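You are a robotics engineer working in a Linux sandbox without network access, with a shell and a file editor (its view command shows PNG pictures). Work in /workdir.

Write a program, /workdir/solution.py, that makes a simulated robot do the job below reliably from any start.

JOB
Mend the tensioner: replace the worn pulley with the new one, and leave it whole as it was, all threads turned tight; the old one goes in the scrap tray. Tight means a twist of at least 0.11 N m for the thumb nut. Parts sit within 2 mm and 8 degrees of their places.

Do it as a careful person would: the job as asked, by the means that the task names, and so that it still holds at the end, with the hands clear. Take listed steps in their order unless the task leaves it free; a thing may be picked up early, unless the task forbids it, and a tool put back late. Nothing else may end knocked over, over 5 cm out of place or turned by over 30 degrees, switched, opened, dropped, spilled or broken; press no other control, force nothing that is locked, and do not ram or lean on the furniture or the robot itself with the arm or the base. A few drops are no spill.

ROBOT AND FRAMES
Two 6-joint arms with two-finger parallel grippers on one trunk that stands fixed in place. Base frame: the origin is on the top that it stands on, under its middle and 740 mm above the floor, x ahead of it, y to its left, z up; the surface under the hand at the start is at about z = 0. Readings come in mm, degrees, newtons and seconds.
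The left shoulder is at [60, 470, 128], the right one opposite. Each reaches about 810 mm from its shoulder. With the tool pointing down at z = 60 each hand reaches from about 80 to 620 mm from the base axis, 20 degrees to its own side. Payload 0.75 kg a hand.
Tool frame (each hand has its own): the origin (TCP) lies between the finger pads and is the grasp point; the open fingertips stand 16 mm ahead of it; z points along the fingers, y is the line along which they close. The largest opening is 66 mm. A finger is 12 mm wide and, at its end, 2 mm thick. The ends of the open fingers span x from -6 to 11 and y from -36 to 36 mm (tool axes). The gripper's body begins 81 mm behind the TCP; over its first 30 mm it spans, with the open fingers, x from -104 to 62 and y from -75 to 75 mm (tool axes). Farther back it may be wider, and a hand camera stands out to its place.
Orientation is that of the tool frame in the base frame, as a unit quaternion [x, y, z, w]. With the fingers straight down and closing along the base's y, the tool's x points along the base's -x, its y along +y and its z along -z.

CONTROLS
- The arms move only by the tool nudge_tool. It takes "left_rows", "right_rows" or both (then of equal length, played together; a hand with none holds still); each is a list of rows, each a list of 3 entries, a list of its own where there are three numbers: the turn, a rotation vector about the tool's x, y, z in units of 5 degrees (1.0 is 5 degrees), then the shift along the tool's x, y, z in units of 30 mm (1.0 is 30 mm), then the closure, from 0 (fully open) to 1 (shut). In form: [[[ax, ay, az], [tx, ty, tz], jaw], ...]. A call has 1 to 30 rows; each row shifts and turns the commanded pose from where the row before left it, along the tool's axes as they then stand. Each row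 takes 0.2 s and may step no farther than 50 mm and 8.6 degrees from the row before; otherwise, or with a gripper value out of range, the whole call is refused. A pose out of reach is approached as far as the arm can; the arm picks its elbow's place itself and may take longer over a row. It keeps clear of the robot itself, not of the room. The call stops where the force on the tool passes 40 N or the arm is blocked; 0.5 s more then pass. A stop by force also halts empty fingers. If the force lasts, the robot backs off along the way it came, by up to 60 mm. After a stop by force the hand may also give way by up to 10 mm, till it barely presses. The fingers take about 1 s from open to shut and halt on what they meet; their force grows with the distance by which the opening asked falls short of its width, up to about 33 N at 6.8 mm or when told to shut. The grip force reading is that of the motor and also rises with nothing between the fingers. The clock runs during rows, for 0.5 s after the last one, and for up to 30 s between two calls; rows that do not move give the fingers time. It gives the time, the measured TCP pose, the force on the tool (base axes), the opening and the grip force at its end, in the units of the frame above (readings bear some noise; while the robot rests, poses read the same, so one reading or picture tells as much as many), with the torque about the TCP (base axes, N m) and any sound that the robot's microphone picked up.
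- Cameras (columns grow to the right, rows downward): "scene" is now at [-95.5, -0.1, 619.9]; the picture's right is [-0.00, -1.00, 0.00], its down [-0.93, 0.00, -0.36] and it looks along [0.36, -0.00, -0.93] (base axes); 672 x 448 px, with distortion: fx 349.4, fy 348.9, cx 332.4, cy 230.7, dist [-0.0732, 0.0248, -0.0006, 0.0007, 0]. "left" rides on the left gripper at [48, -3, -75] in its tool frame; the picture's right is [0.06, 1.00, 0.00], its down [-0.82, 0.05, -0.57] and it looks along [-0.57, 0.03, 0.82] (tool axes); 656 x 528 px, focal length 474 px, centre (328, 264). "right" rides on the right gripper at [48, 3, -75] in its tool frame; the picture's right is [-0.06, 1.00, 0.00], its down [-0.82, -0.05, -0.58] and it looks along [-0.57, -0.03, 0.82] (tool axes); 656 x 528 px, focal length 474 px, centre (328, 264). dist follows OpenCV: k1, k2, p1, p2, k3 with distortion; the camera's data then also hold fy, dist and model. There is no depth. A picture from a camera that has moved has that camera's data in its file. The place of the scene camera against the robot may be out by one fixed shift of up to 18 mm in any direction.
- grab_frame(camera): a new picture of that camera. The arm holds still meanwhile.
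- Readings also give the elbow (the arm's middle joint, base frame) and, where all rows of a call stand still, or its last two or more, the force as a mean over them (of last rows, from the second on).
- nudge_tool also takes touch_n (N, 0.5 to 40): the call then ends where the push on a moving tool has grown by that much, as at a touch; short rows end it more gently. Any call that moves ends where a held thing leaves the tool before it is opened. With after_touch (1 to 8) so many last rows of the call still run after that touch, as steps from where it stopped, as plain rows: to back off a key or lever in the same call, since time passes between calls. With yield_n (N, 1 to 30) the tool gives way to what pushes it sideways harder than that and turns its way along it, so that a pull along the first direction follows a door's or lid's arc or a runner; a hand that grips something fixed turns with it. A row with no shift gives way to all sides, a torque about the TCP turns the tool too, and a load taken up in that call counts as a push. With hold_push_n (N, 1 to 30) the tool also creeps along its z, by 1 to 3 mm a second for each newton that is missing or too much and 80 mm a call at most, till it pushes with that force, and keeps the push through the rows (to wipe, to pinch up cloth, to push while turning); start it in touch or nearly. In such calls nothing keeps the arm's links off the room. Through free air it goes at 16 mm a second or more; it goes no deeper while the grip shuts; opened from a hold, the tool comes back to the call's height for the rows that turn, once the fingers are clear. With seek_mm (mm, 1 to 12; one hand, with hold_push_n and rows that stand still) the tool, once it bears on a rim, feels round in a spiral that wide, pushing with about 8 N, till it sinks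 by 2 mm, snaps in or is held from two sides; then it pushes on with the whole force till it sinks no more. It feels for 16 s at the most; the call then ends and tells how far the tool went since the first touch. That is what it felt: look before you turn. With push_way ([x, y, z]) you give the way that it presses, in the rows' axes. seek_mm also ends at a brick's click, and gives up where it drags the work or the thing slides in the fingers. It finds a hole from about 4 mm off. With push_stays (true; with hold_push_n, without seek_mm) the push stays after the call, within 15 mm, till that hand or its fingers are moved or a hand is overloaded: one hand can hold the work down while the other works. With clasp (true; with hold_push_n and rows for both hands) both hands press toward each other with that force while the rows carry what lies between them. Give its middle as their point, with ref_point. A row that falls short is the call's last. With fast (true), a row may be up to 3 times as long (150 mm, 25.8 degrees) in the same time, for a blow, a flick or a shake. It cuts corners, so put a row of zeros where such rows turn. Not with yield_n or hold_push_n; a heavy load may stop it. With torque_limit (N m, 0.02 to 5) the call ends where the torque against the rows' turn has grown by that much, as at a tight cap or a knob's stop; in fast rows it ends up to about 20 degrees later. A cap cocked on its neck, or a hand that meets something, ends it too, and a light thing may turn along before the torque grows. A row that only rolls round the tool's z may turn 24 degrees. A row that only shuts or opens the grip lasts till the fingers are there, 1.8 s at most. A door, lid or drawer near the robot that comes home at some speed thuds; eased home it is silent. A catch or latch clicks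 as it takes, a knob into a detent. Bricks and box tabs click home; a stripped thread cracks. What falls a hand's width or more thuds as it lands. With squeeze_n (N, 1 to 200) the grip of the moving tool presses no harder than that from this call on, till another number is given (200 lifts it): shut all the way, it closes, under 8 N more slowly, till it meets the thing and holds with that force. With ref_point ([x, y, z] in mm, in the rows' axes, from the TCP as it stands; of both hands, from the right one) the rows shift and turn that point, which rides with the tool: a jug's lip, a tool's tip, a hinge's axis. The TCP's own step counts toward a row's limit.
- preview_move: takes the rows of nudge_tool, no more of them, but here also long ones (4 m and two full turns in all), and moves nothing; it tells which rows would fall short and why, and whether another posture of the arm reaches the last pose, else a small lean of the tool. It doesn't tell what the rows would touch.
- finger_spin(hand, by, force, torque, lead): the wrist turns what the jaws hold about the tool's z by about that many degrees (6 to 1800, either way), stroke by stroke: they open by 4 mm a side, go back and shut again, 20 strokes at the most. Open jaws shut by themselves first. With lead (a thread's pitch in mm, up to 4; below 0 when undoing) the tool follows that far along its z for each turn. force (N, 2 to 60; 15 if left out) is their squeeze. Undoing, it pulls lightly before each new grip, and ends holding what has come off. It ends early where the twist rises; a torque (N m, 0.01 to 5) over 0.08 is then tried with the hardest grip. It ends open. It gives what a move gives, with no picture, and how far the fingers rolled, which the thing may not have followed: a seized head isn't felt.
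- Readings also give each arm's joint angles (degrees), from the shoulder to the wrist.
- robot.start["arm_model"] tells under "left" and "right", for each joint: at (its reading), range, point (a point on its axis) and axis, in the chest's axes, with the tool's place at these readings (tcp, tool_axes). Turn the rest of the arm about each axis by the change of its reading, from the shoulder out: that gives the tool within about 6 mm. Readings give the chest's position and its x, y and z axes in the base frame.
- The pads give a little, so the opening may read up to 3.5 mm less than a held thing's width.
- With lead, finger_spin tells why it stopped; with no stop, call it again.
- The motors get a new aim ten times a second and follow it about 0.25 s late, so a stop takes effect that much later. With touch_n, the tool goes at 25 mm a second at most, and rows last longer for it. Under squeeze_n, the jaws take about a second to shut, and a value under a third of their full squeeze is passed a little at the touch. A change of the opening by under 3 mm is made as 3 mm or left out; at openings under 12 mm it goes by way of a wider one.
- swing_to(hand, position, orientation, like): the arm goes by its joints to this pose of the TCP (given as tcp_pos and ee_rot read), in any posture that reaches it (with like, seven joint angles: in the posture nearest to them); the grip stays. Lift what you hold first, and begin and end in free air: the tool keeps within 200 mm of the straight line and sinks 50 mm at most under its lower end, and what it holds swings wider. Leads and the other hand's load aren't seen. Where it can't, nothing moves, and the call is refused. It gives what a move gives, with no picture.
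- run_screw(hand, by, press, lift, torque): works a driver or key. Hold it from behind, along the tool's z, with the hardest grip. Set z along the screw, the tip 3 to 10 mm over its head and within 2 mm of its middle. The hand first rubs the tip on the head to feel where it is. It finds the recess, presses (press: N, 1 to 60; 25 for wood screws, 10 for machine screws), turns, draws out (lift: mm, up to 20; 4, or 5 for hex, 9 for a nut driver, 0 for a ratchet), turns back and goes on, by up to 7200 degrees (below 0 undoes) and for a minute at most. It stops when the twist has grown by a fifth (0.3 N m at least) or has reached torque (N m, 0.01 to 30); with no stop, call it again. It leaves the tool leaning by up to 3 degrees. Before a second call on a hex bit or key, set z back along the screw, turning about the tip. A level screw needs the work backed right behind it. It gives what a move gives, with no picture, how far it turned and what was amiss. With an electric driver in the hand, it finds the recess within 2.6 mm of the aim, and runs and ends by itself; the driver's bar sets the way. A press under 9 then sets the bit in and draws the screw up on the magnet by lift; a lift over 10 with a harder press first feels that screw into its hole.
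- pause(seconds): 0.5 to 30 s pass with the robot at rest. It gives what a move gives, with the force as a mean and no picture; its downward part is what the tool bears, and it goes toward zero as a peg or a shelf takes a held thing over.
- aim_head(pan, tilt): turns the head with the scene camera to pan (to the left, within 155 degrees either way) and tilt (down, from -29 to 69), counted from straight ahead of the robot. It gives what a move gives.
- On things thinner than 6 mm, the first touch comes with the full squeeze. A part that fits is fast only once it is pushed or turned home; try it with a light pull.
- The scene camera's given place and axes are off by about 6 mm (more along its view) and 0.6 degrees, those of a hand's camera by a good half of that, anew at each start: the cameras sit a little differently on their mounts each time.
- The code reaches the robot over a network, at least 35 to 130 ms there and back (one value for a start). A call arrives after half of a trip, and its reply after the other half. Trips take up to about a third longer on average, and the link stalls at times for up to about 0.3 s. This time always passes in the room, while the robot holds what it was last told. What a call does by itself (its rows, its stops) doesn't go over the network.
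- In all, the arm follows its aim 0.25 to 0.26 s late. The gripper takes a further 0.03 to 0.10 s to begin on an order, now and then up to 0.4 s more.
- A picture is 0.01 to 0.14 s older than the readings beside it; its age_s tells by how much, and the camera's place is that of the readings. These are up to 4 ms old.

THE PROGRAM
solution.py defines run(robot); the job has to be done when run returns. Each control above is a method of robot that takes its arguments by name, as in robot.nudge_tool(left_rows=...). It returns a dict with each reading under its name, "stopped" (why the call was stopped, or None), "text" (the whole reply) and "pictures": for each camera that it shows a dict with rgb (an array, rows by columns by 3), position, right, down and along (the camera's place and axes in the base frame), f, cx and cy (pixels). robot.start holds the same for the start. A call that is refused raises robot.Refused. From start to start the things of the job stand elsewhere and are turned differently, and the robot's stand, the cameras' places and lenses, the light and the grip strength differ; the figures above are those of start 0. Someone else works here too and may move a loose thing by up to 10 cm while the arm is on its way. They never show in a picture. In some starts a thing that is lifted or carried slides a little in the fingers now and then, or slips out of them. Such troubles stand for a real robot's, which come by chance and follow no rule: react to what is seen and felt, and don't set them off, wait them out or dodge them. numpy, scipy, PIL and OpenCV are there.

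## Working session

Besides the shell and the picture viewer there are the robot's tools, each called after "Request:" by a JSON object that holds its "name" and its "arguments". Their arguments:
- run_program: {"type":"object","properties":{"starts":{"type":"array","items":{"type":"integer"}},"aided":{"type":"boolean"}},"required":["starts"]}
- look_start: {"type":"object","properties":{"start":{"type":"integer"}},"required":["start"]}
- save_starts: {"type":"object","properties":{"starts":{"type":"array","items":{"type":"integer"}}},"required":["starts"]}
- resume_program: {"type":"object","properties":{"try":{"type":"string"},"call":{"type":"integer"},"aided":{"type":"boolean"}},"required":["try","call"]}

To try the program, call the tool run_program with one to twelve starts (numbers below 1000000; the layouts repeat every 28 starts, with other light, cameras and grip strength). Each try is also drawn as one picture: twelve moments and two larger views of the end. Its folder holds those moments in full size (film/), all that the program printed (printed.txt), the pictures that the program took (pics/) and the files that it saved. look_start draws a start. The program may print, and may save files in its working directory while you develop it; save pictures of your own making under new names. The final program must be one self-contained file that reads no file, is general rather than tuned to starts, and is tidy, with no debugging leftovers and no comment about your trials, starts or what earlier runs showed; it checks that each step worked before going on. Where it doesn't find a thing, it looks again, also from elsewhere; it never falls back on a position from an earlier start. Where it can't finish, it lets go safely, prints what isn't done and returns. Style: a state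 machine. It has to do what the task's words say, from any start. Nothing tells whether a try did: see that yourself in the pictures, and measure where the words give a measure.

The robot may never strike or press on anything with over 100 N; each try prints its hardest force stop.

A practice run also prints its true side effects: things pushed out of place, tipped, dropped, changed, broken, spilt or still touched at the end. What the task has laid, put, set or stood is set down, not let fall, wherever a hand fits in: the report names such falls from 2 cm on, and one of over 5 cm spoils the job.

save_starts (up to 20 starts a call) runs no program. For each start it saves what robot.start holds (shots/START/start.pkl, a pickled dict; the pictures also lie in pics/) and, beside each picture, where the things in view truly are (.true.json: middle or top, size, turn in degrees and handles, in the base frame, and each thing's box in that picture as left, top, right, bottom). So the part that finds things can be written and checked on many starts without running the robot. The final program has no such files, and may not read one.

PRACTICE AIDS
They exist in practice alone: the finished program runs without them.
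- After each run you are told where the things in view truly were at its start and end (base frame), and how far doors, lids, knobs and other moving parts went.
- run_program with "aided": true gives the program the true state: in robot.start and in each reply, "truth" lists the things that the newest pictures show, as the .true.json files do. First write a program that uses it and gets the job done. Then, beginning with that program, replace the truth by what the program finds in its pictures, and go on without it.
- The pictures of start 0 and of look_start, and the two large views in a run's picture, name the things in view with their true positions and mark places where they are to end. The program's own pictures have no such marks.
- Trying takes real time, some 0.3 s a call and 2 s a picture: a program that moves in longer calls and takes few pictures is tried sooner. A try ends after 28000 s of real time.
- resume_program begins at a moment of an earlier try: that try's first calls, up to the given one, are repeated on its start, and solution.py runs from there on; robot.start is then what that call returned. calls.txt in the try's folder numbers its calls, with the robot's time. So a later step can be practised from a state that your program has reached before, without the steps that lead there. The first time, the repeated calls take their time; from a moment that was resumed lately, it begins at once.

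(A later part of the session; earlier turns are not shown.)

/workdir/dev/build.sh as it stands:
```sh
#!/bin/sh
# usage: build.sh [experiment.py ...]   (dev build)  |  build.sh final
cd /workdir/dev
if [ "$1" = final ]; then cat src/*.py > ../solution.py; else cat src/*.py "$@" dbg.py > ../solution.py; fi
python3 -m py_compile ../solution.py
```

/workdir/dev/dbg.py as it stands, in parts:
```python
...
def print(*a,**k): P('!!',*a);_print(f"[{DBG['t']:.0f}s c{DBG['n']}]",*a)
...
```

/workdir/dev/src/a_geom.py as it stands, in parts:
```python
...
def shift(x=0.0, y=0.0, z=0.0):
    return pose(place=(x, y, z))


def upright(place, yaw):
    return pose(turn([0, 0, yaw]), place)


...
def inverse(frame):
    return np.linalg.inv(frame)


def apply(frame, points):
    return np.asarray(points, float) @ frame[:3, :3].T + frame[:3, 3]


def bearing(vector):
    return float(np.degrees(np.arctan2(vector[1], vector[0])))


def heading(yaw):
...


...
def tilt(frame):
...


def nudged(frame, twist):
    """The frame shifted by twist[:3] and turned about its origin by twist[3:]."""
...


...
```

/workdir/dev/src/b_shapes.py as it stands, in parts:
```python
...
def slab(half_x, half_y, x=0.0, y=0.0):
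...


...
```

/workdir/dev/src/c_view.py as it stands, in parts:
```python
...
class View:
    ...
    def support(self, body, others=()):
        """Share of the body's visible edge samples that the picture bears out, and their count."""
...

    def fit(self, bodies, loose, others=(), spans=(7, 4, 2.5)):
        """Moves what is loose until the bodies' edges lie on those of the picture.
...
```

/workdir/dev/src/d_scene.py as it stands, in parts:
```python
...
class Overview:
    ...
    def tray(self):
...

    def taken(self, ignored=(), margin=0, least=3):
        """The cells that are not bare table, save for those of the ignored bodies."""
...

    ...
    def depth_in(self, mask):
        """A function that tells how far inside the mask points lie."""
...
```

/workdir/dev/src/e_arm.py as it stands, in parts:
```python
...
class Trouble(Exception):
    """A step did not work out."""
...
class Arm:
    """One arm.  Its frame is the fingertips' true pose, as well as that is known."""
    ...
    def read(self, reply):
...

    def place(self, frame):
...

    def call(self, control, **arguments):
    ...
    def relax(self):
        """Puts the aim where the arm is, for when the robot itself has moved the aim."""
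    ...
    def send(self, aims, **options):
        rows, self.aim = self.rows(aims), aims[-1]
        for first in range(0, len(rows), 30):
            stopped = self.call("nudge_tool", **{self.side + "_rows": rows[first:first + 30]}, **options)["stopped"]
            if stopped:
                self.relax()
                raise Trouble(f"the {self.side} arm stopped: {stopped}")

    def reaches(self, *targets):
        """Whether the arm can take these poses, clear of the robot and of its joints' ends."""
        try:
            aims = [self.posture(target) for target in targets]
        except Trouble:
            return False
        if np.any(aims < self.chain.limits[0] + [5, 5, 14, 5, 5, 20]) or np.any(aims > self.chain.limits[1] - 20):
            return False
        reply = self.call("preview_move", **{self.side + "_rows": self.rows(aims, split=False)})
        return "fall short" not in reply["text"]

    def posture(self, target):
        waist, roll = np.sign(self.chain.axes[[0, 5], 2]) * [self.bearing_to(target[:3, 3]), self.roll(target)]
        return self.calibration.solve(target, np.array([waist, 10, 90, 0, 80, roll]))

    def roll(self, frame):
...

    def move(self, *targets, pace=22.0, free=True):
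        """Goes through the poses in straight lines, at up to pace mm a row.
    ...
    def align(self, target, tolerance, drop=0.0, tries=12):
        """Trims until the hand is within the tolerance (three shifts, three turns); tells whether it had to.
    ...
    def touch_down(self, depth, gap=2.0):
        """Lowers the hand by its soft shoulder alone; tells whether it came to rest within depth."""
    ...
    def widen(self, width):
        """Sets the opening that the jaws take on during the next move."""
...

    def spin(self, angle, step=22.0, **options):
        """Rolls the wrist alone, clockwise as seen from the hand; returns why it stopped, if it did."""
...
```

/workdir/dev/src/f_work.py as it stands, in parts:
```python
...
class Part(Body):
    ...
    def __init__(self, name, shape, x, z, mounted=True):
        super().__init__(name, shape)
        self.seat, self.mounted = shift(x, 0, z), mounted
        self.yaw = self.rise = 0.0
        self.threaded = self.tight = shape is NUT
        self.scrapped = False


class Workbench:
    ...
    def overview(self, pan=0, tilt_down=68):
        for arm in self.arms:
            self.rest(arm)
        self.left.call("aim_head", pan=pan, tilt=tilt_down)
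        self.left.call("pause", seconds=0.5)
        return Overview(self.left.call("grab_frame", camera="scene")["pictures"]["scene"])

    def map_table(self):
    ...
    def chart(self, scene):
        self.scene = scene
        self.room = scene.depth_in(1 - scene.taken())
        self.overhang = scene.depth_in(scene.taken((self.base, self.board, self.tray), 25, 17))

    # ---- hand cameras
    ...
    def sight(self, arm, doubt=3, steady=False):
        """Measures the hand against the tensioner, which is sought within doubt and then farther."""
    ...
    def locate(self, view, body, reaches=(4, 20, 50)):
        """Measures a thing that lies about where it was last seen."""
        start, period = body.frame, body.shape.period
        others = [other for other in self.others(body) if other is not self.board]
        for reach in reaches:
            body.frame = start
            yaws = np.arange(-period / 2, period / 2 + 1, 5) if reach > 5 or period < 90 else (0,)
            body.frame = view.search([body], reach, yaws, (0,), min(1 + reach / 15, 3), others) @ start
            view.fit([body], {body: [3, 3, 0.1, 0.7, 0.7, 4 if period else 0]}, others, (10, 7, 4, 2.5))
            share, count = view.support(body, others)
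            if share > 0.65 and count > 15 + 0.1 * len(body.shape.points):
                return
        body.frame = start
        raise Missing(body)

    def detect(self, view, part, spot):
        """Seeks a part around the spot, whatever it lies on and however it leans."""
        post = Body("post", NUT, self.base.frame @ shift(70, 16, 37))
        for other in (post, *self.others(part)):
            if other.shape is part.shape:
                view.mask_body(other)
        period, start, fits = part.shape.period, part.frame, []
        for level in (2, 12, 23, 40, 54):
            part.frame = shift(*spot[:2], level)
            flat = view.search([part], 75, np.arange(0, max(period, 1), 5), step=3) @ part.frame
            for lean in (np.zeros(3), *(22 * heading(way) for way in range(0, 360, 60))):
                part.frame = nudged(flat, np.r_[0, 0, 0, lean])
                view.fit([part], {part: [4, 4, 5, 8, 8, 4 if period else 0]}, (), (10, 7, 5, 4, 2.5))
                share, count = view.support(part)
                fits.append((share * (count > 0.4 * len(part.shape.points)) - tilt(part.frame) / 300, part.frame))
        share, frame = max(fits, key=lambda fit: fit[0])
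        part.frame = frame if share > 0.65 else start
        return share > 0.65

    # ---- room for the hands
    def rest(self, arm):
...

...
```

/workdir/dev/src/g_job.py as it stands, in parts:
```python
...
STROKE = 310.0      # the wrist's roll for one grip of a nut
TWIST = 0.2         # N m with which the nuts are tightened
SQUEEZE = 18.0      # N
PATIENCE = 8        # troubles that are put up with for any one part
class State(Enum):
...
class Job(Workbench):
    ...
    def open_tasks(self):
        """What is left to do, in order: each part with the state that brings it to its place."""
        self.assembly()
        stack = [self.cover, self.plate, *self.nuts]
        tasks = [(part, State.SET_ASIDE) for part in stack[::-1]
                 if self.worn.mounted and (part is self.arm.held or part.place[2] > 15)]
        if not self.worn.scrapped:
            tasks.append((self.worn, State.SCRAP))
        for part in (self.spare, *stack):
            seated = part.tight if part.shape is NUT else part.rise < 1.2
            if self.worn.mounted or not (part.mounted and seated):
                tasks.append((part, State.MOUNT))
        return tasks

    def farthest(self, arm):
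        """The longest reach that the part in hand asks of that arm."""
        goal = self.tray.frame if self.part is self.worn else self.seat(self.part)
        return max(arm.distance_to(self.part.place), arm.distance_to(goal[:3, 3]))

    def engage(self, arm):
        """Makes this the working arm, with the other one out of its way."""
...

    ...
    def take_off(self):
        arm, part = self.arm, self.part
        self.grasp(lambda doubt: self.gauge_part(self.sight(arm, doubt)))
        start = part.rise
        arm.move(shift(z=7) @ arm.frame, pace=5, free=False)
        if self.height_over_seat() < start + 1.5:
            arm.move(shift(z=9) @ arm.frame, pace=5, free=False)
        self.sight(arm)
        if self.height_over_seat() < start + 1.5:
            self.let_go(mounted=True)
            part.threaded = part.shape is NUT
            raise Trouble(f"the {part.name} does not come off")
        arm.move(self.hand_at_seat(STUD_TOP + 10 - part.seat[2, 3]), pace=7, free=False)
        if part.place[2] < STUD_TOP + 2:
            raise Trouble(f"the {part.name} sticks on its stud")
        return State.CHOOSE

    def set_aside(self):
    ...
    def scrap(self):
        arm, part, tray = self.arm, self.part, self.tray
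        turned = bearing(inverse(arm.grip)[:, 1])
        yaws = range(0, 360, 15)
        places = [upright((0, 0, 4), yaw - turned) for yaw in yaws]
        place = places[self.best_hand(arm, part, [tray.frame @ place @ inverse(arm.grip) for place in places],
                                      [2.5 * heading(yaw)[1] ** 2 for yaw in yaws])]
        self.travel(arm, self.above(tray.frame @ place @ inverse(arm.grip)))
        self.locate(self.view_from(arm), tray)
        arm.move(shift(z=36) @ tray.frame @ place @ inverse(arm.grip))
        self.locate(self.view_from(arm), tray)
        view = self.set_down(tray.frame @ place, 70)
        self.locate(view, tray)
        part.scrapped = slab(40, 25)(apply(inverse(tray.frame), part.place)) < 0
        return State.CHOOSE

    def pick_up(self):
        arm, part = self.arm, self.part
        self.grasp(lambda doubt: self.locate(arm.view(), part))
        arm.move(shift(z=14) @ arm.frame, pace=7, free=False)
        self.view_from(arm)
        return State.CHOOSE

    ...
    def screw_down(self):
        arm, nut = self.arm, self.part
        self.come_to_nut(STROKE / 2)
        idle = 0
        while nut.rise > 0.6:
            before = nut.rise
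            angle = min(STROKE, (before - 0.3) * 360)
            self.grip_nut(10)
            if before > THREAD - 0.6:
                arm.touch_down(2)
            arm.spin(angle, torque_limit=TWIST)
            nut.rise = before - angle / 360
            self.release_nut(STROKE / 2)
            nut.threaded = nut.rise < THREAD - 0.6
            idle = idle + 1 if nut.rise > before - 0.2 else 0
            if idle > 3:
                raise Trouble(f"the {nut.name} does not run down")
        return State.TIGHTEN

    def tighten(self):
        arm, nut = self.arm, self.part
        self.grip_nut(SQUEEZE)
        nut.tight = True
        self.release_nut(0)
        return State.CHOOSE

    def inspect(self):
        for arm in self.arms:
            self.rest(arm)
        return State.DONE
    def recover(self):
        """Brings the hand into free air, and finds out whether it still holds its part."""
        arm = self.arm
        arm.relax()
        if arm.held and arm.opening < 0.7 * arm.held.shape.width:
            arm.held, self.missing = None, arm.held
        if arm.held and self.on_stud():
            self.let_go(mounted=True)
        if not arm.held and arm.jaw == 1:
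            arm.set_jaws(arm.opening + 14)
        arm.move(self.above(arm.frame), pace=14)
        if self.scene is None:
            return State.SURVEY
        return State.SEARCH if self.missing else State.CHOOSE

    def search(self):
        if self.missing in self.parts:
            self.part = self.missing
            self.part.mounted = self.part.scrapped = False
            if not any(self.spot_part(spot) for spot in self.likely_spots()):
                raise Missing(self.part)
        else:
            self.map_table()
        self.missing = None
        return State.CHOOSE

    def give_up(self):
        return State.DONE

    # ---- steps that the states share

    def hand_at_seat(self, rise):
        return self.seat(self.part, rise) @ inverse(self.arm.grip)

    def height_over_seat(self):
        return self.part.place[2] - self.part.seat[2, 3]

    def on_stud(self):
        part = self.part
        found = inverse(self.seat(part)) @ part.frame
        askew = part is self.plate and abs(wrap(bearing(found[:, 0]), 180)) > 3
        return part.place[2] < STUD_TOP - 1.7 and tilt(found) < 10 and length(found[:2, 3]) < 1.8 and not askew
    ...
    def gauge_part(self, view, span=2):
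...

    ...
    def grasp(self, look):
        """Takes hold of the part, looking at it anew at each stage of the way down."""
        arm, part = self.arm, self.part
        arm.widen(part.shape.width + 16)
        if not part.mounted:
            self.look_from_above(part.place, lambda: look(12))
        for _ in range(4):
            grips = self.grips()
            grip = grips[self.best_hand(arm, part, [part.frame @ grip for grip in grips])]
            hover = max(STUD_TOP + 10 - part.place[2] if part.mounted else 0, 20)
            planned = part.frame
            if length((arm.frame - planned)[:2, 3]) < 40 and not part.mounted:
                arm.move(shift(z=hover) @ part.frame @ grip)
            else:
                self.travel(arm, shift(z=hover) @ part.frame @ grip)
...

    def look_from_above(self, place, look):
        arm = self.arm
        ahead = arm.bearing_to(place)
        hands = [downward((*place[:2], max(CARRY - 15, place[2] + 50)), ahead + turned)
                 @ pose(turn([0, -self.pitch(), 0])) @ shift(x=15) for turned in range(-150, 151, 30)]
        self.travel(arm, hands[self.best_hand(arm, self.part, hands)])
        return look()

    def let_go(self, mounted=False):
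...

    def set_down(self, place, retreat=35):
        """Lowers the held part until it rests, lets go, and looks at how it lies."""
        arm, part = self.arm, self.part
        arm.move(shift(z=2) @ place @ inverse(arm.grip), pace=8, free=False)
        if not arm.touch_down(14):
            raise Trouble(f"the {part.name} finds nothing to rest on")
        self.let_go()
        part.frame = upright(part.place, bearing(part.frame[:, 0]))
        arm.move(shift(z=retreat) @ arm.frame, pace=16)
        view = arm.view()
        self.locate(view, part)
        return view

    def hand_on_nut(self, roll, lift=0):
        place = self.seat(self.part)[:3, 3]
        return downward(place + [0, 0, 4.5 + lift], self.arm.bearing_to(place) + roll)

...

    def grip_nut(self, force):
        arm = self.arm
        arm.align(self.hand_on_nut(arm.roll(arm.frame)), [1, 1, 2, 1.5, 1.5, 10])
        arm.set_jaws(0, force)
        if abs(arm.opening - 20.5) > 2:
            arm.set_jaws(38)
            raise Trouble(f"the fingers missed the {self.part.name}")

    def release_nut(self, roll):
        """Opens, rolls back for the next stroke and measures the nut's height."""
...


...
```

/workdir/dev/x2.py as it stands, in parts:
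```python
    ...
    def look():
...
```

```bash
cd /workdir/dev; python3 - <<'E'
import re
def sub(f,a,b):
    s=open(f).read();assert s.count(a)==1,(f,a,s.count(a));open(f,'w').write(s.replace(a,b))
W='src/f_work.py';J='src/g_job.py';A='src/e_arm.py'
sub(W,"        self.scrapped = False\n","        self.dropped = False\n")
sub(W,"""        self.overhang = scene.depth_in(scene.taken((self.base, self.board, self.tray), 25, 17))
""","""        tall = scene.taken((self.base, self.board, self.tray), 25, 17)
        self.overhang = scene.depth_in(cv2.dilate(tall, np.ones((1, 35))))
""")
sub(W,"""            view.fit([body], {body: [3, 3, 0.1, 0.7, 0.7, 4 if period else 0]}, others, (10, 7, 4, 2.5))
""","""            play = 0.3 if reach < 5 else 2
            view.fit([body], {body: [3, 3, play, 2 * play, 2 * play, 4 if period else 0]}, others, (10, 7, 4, 2.5))
""")
sub(W,"""            for lean in (np.zeros(3), *(22 * heading(way) for way in range(0, 360, 60))):
                part.frame = nudged(flat, np.r_[0, 0, 0, lean])
                view.fit([part], {part: [4, 4, 5, 8, 8, 4 if period else 0]}, (), (10, 7, 5, 4, 2.5))
                share, count = view.support(part)
                fits.append((share * (count > 0.4 * len(part.shape.points)) - tilt(part.frame) / 300, part.frame))
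""","""            for play, lean, way in ((0.3, 0, 0), (8, 0, 0), *((8, 22, way) for way in range(0, 360, 60))):
                part.frame = nudged(flat, np.r_[0, 0, 0, lean * heading(way)])
                view.fit([part], {part: [4, 4, 5, play, play, 4 if period else 0]}, (), (10, 7, 5, 4, 2.5))
                share, count = view.support(part)
                doubt = play / 100 + tilt(part.frame) / 500
                fits.append((share * (count > 0.4 * len(part.shape.points)) - doubt, part.frame))
""")
sub(W,"""        part.frame = frame if share > 0.65 else start
        return share > 0.65
""","""        part.frame = frame if share > 0.62 else start
        return share > 0.62
""")
sub(A,"""        if stopped:
            self.relax()
        return stopped
""","""        if stopped:
            self.relax()
        return stopped

    def wring(self, torque, span):
        \"\"\"Rolls on by small steps until the wrist bears that torque; returns the most that it bore at rest.\"\"\"
        most = 0.0
        while span > 0 and most < torque:
            step = 4 if max(self.torque, most) > 0.5 * torque else 10
            self.spin(step, step / 2)
            span -= step
            if self.torque > max(0.8 * torque, most):
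                readings = []
                for _ in range(4):
                    self.call("pause", seconds=0.5)
                    readings.append(self.torque)
                most = max(most, np.mean(readings))
        return most
""")
sub(J,"""TWIST = 0.2         # N m with which the nuts are tightened
""","""TIGHT = 0.11        # N m that make a nut tight; twice that is aimed for
""")
sub(J,"""        if not self.worn.scrapped:
""","""        if not self.scrapped():
""")
sub(J,"""    def farthest(self, arm):
""","""    def scrapped(self):
        worn = self.worn
        inside = slab(42, 27)(apply(inverse(self.tray.frame), worn.place)) < 0 and tilt(worn.frame) < 15
        return inside and not (worn.mounted or worn.dropped or worn is self.arm.held)

    def farthest(self, arm):
""")
sub(J,"""        if self.height_over_seat() < start + 1.5:
            arm.move(shift(z=9)""","""        if self.height_over_seat() < start + 1.5 and arm.force[2] > -11:
            arm.move(shift(z=7)""")
sub(J,"""        view = self.set_down(tray.frame @ place, 70)
        self.locate(view, tray)
        part.scrapped = slab(40, 25)(apply(inverse(tray.frame), part.place)) < 0
""","""        self.locate(self.set_down(tray.frame @ place, 70), tray)
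""")
sub(J,"arm.spin(angle, torque_limit=TWIST)","arm.spin(angle, torque_limit=2 * TIGHT)")
sub(J,"""        self.grip_nut(SQUEEZE)
        nut.tight = True
        self.release_nut(0)
        return State.CHOOSE

    def inspect(self):
        for arm in self.arms:
""","""        last = 0
        for _ in range(6):
            self.grip_nut(200, ahead=2)
            twist = arm.wring(2 * TIGHT, 100)
            self.release_nut(STROKE / 2)
            nut.tight = nut.rise < 1.2 and (twist > 2 * TIGHT or min(twist, last) > 1.4 * TIGHT)
            if nut.tight:
                print(f"The {nut.name} is tight at {twist:.2f} N m.")
                return State.CHOOSE
            last = twist
        raise Trouble(f"the {nut.name} does not get tight")

    def inspect(self):
        \"\"\"Makes sure that the worn pulley still lies in the tray, and takes the hands away.\"\"\"
        self.part = self.worn
        self.engage(min(self.arms, key=lambda arm: self.farthest(arm) - 100 * (arm is self.arm)))
        self.arm.widen(Arm.WIDEST)
        self.hover_over(self.worn.place)
        view = self.arm.view()
        self.locate(view, self.tray)
        self.locate(view, self.worn)
        if self.open_tasks():
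            return State.CHOOSE
        for arm in self.arms:
""")
sub(J,"""            self.rest(arm)
        return State.DONE

    def recover""","""            self.rest(arm)
        print("The tensioner is mended.")
        return State.DONE

    def recover""")
sub(J,"""            arm.held, self.missing = None, arm.held
""","""            arm.held, self.missing = None, arm.held
            self.missing.dropped = True
""")
sub(J,"self.part.mounted = self.part.scrapped = False","self.part.mounted = False")
sub(J,"""    def give_up(self):
        return State.DONE
""","""    def give_up(self):
        \"\"\"Puts down what is held, takes the hands away and tells what is left to do.\"\"\"
        for step in (self.recover, lambda: self.arm.held and self.set_aside(), self.lay_down,
                     lambda: self.rest(self.left), lambda: self.rest(self.right)):
            try:
                step()
            except Trouble as trouble:
                print(f"GIVE_UP: {trouble}")
        if self.scene is None:
            print("Not done: the whole job.")
        else:
            left = [part.name for part, goal in self.open_tasks() if goal is not State.SET_ASIDE]
            print("Not done:", ", ".join(f"the {name} is not in its final state" for name in left) or "the last check")
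        return State.DONE
""")
sub(J,"""            self.look_from_above(part.place, lambda: look(12))
""","""            self.hover_over(part.place)
            look()
""")
s=open(J).read().replace("look(3)","look()").replace("lambda doubt: self.gauge_part(self.sight(arm, doubt))","lambda: self.gauge_part(self.sight(arm))").replace("lambda doubt: self.locate","lambda: self.locate");open(J,'w').write(s)
sub(J,"def look_from_above(self, place, look):","def hover_over(self, place):")
sub(J,"""hands)])
        return look()
""","""hands)])
""")
sub(J,"""        arm.move(shift(z=2) @ place @ inverse(arm.grip), pace=8, free=False)
        if not arm.touch_down(14):
            raise Trouble(f"the {part.name} finds nothing to rest on")
        self.let_go()
        part.frame = upright(part.place, bearing(part.frame[:, 0]))
""","""        hand = place @ inverse(arm.grip)
        overhang = max(place[2, 3] - apply(hand, [(-1.5, 0, 0), (9, 0, 0)])[:, 2].min(), 0)
        arm.move(shift(z=overhang + 2.5) @ hand, pace=8, free=False)
        if not arm.touch_down(14):
            raise Trouble(f"the {part.name} finds nothing to rest on")
        self.let_go()
        part.frame, part.dropped = upright(part.place - [0, 0, overhang], bearing(part.frame[:, 0])), False
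""")
sub(J,"""    def hand_on_nut(self""","""    def lay_down(self):
        \"\"\"Lowers a part that is still held onto whatever is under it.\"\"\"
        if self.arm.held:
            self.arm.touch_down(self.arm.frame[2, 3])
            self.let_go()

    def hand_on_nut(self""")
sub(J,"""    def grip_nut(self, force):
        arm = self.arm
        arm.align(self.hand_on_nut(arm.roll(arm.frame)), [1, 1, 2, 1.5, 1.5, 10])
""","""    def grip_nut(self, force, ahead=0):
        \"\"\"Grips the nut on the wrist's axis, or ahead of it, where the pads hold better.\"\"\"
        arm = self.arm
        arm.align(self.hand_on_nut(arm.roll(arm.frame), -ahead / 2) @ shift(x=-ahead), [1, 1, 2, 1.5, 1.5, 10])
""")
E
cat mock.py
```

```text
#!/usr/bin/env python3
# mock.py [start] [failure rate]: runs solution.py against an ideal arm with stubbed hand vision, to catch typos
import sys,os,pickle,numpy as np
os.makedirs('/tmp/mock',exist_ok=True);os.chdir('/tmp/mock')
G={};exec(compile(open('/workdir/solution.py').read(),'/workdir/solution.py','exec'),G);globals().update({k:v for k,v in G.items() if k not in('print','__name__')})
st=pickle.load(open(f'/workdir/shots/{sys.argv[1] if len(sys.argv)>1 else 0}/start.pkl','rb'));J=[];rate=float(sys.argv[2]) if len(sys.argv)>2 else 0;rng=np.random.default_rng()
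init=Job.__init__
def ini(s,r): init(s,r);J.append(s)
Job.__init__=ini
def sup(s,b,o=()):
    if not hasattr(s,'bad'): s.bad={}
    r=(0. if s.bad.setdefault(b.name,rng.random()<rate) else 1.,400)
    if hasattr(s,'seen'): s.seen[b.name]=dict(sup=r)
    return r
View.support=sup;View.search=lambda s,*a,**k:np.eye(4);View.fit=lambda s,b,loose,*a,**k:{m:np.full(6,.1) for m in loose}
class R:
    class Refused(Exception): pass
    start=st
    def __init__(s):
        s.ch={k:Chain(st,k) for k in('left','right')};s.q={k:np.array(st[k+'_joint angles'])[JOINTS] for k in s.ch};s.aim=dict(s.q);s.jaw=dict(left=0,right=0);s.t=0;s.tq=0;s.lost=False
    def go(s,k,T):
        a=s.aim[k]=s.ch[k].solve(T@TIP,s.aim[k]);S=Slack();q=s.q[k];old=q
        for _ in range(2): q=np.clip(old,a-(S.aim(q,1)-q),a-(S.aim(q,-1)-q))
        if sys._getframe(2) and any(f.name=='touch_down' for f in __import__('traceback').extract_stack()):
            j=J[0];p=j.arm.held
            if not p or p.place[2]<3 or (p is j.worn and p.place[2]<6) or abs(p.place[2]-p.seat[2,3]-6*(p.shape is NUT))<1: q=old
        s.q[k]=q
    def reply(s,stopped=None):
        s.t+=1;r=dict(t=s.t,stopped=stopped,text='',pictures=st['pictures'])
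        for k,q in s.q.items():
            T=s.ch[k].tool(q);r.update({k+'_tcp_pos':T[:3,3],k+'_ee_rot':Rotation.from_matrix(T[:3,:3]).as_quat(),k+'_joint angles':np.insert(q,2,0),k+'_force':[0,0,0],k+'_moment':[0,0,s.tq],k+'_opening':66*(1-s.jaw[k]) if s.jaw[k]<1 or s.lost else J[0].part.shape.width-.7})
        return r
    def nudge_tool(s,**a):
        for k in s.q:
            T=s.ch[k].tool(s.aim[k]);rows=a.get(k+'_rows',[]);assert len(rows)<=30
            for r,t,j in rows:
                assert length(t)*30<=50 and (length(r)*5<=8.6 or (length(r[:2])+length(t)==0 and abs(r[2])*5<=24)) and 0<=j<=1
                T=T@pose(turn(5*np.array(r)),30*np.array(t));s.jaw[k]=j
                if length(r)+length(t)>1e-9: s.go(k,T)
                s.tq=min(max(s.tq+.1*r[2],0),.25) if j==1 and J[0].part.rise<.7 and not J[0].arm.held else 0
                s.lost=j==1 and (s.lost or rng.random()<rate/20)
        return s.reply('torque' if s.tq>a.get('torque_limit',9) else None)
    def swing_to(s,hand,position,orientation,like): s.go(hand,pose(Rotation.from_quat(orientation).as_matrix(),position));return s.reply()
    def __getattr__(s,k): return lambda **a:s.reply()
r=R();run(r);print('calls',r.t,'left to do',[(p.name,s.name) for p,s in J[0].open_tasks()])
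```

```bash
cd /workdir/dev; sed -i 's/slab(42, 27)/slab(50, 35)/; s/overhang = max(place/proud = max(place/; s/z=overhang + 2.5/z=proud + 2.5/; s/\[0, 0, overhang\]/[0, 0, proud]/' src/g_job.py; ./build.sh && python3 mock.py 0 | tail -5; python3 mock.py 3 0.08 | tail -8;  python3 mock.py 5 0.4 | tail -5
```

```text
[407s c407] The first thumb nut is tight at 0.25 N m.
[497s c497] The second thumb nut is tight at 0.25 N m.
[513s c513] The tensioner is mended.
[513s c513] END
calls 513 left to do []
[403s c403] MOUNT: the tensioner is not in sight
[464s c464] SCREW_DOWN: the first thumb nut is not in sight
[493s c493] The first thumb nut is tight at 0.25 N m.
[514s c514] MOUNT: the second thumb nut slipped out of the fingers
[543s c543] The second thumb nut is tight at 0.25 N m.
[548s c548] The tensioner is mended.
[548s c548] END
calls 548 left to do []
[91s c91] CHOOSE: the tensioner is not in sight
[104s c104] CHOOSE: the tensioner is not in sight
[107s c107] Not done: the worn pulley is not in its final state, the new pulley is not in its final state, the bearing cover is not in its final state, the side plate is not in its final state, the first thumb nut is not in its final state, the second thumb nut is not in its final state
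[107s c107] END
calls 107 left to do [('second thumb nut', 'SET_ASIDE'), ('first thumb nut', 'SET_ASIDE'), ('side plate', 'SET_ASIDE'), ('bearing cover', 'SET_ASIDE'), ('worn pulley', 'SCRAP'), ('new pulley', 'MOUNT'), ('bearing cover', 'MOUNT'), ('side plate', 'MOUNT'), ('first thumb nut', 'MOUNT'), ('second thumb nut', 'MOUNT')]
```

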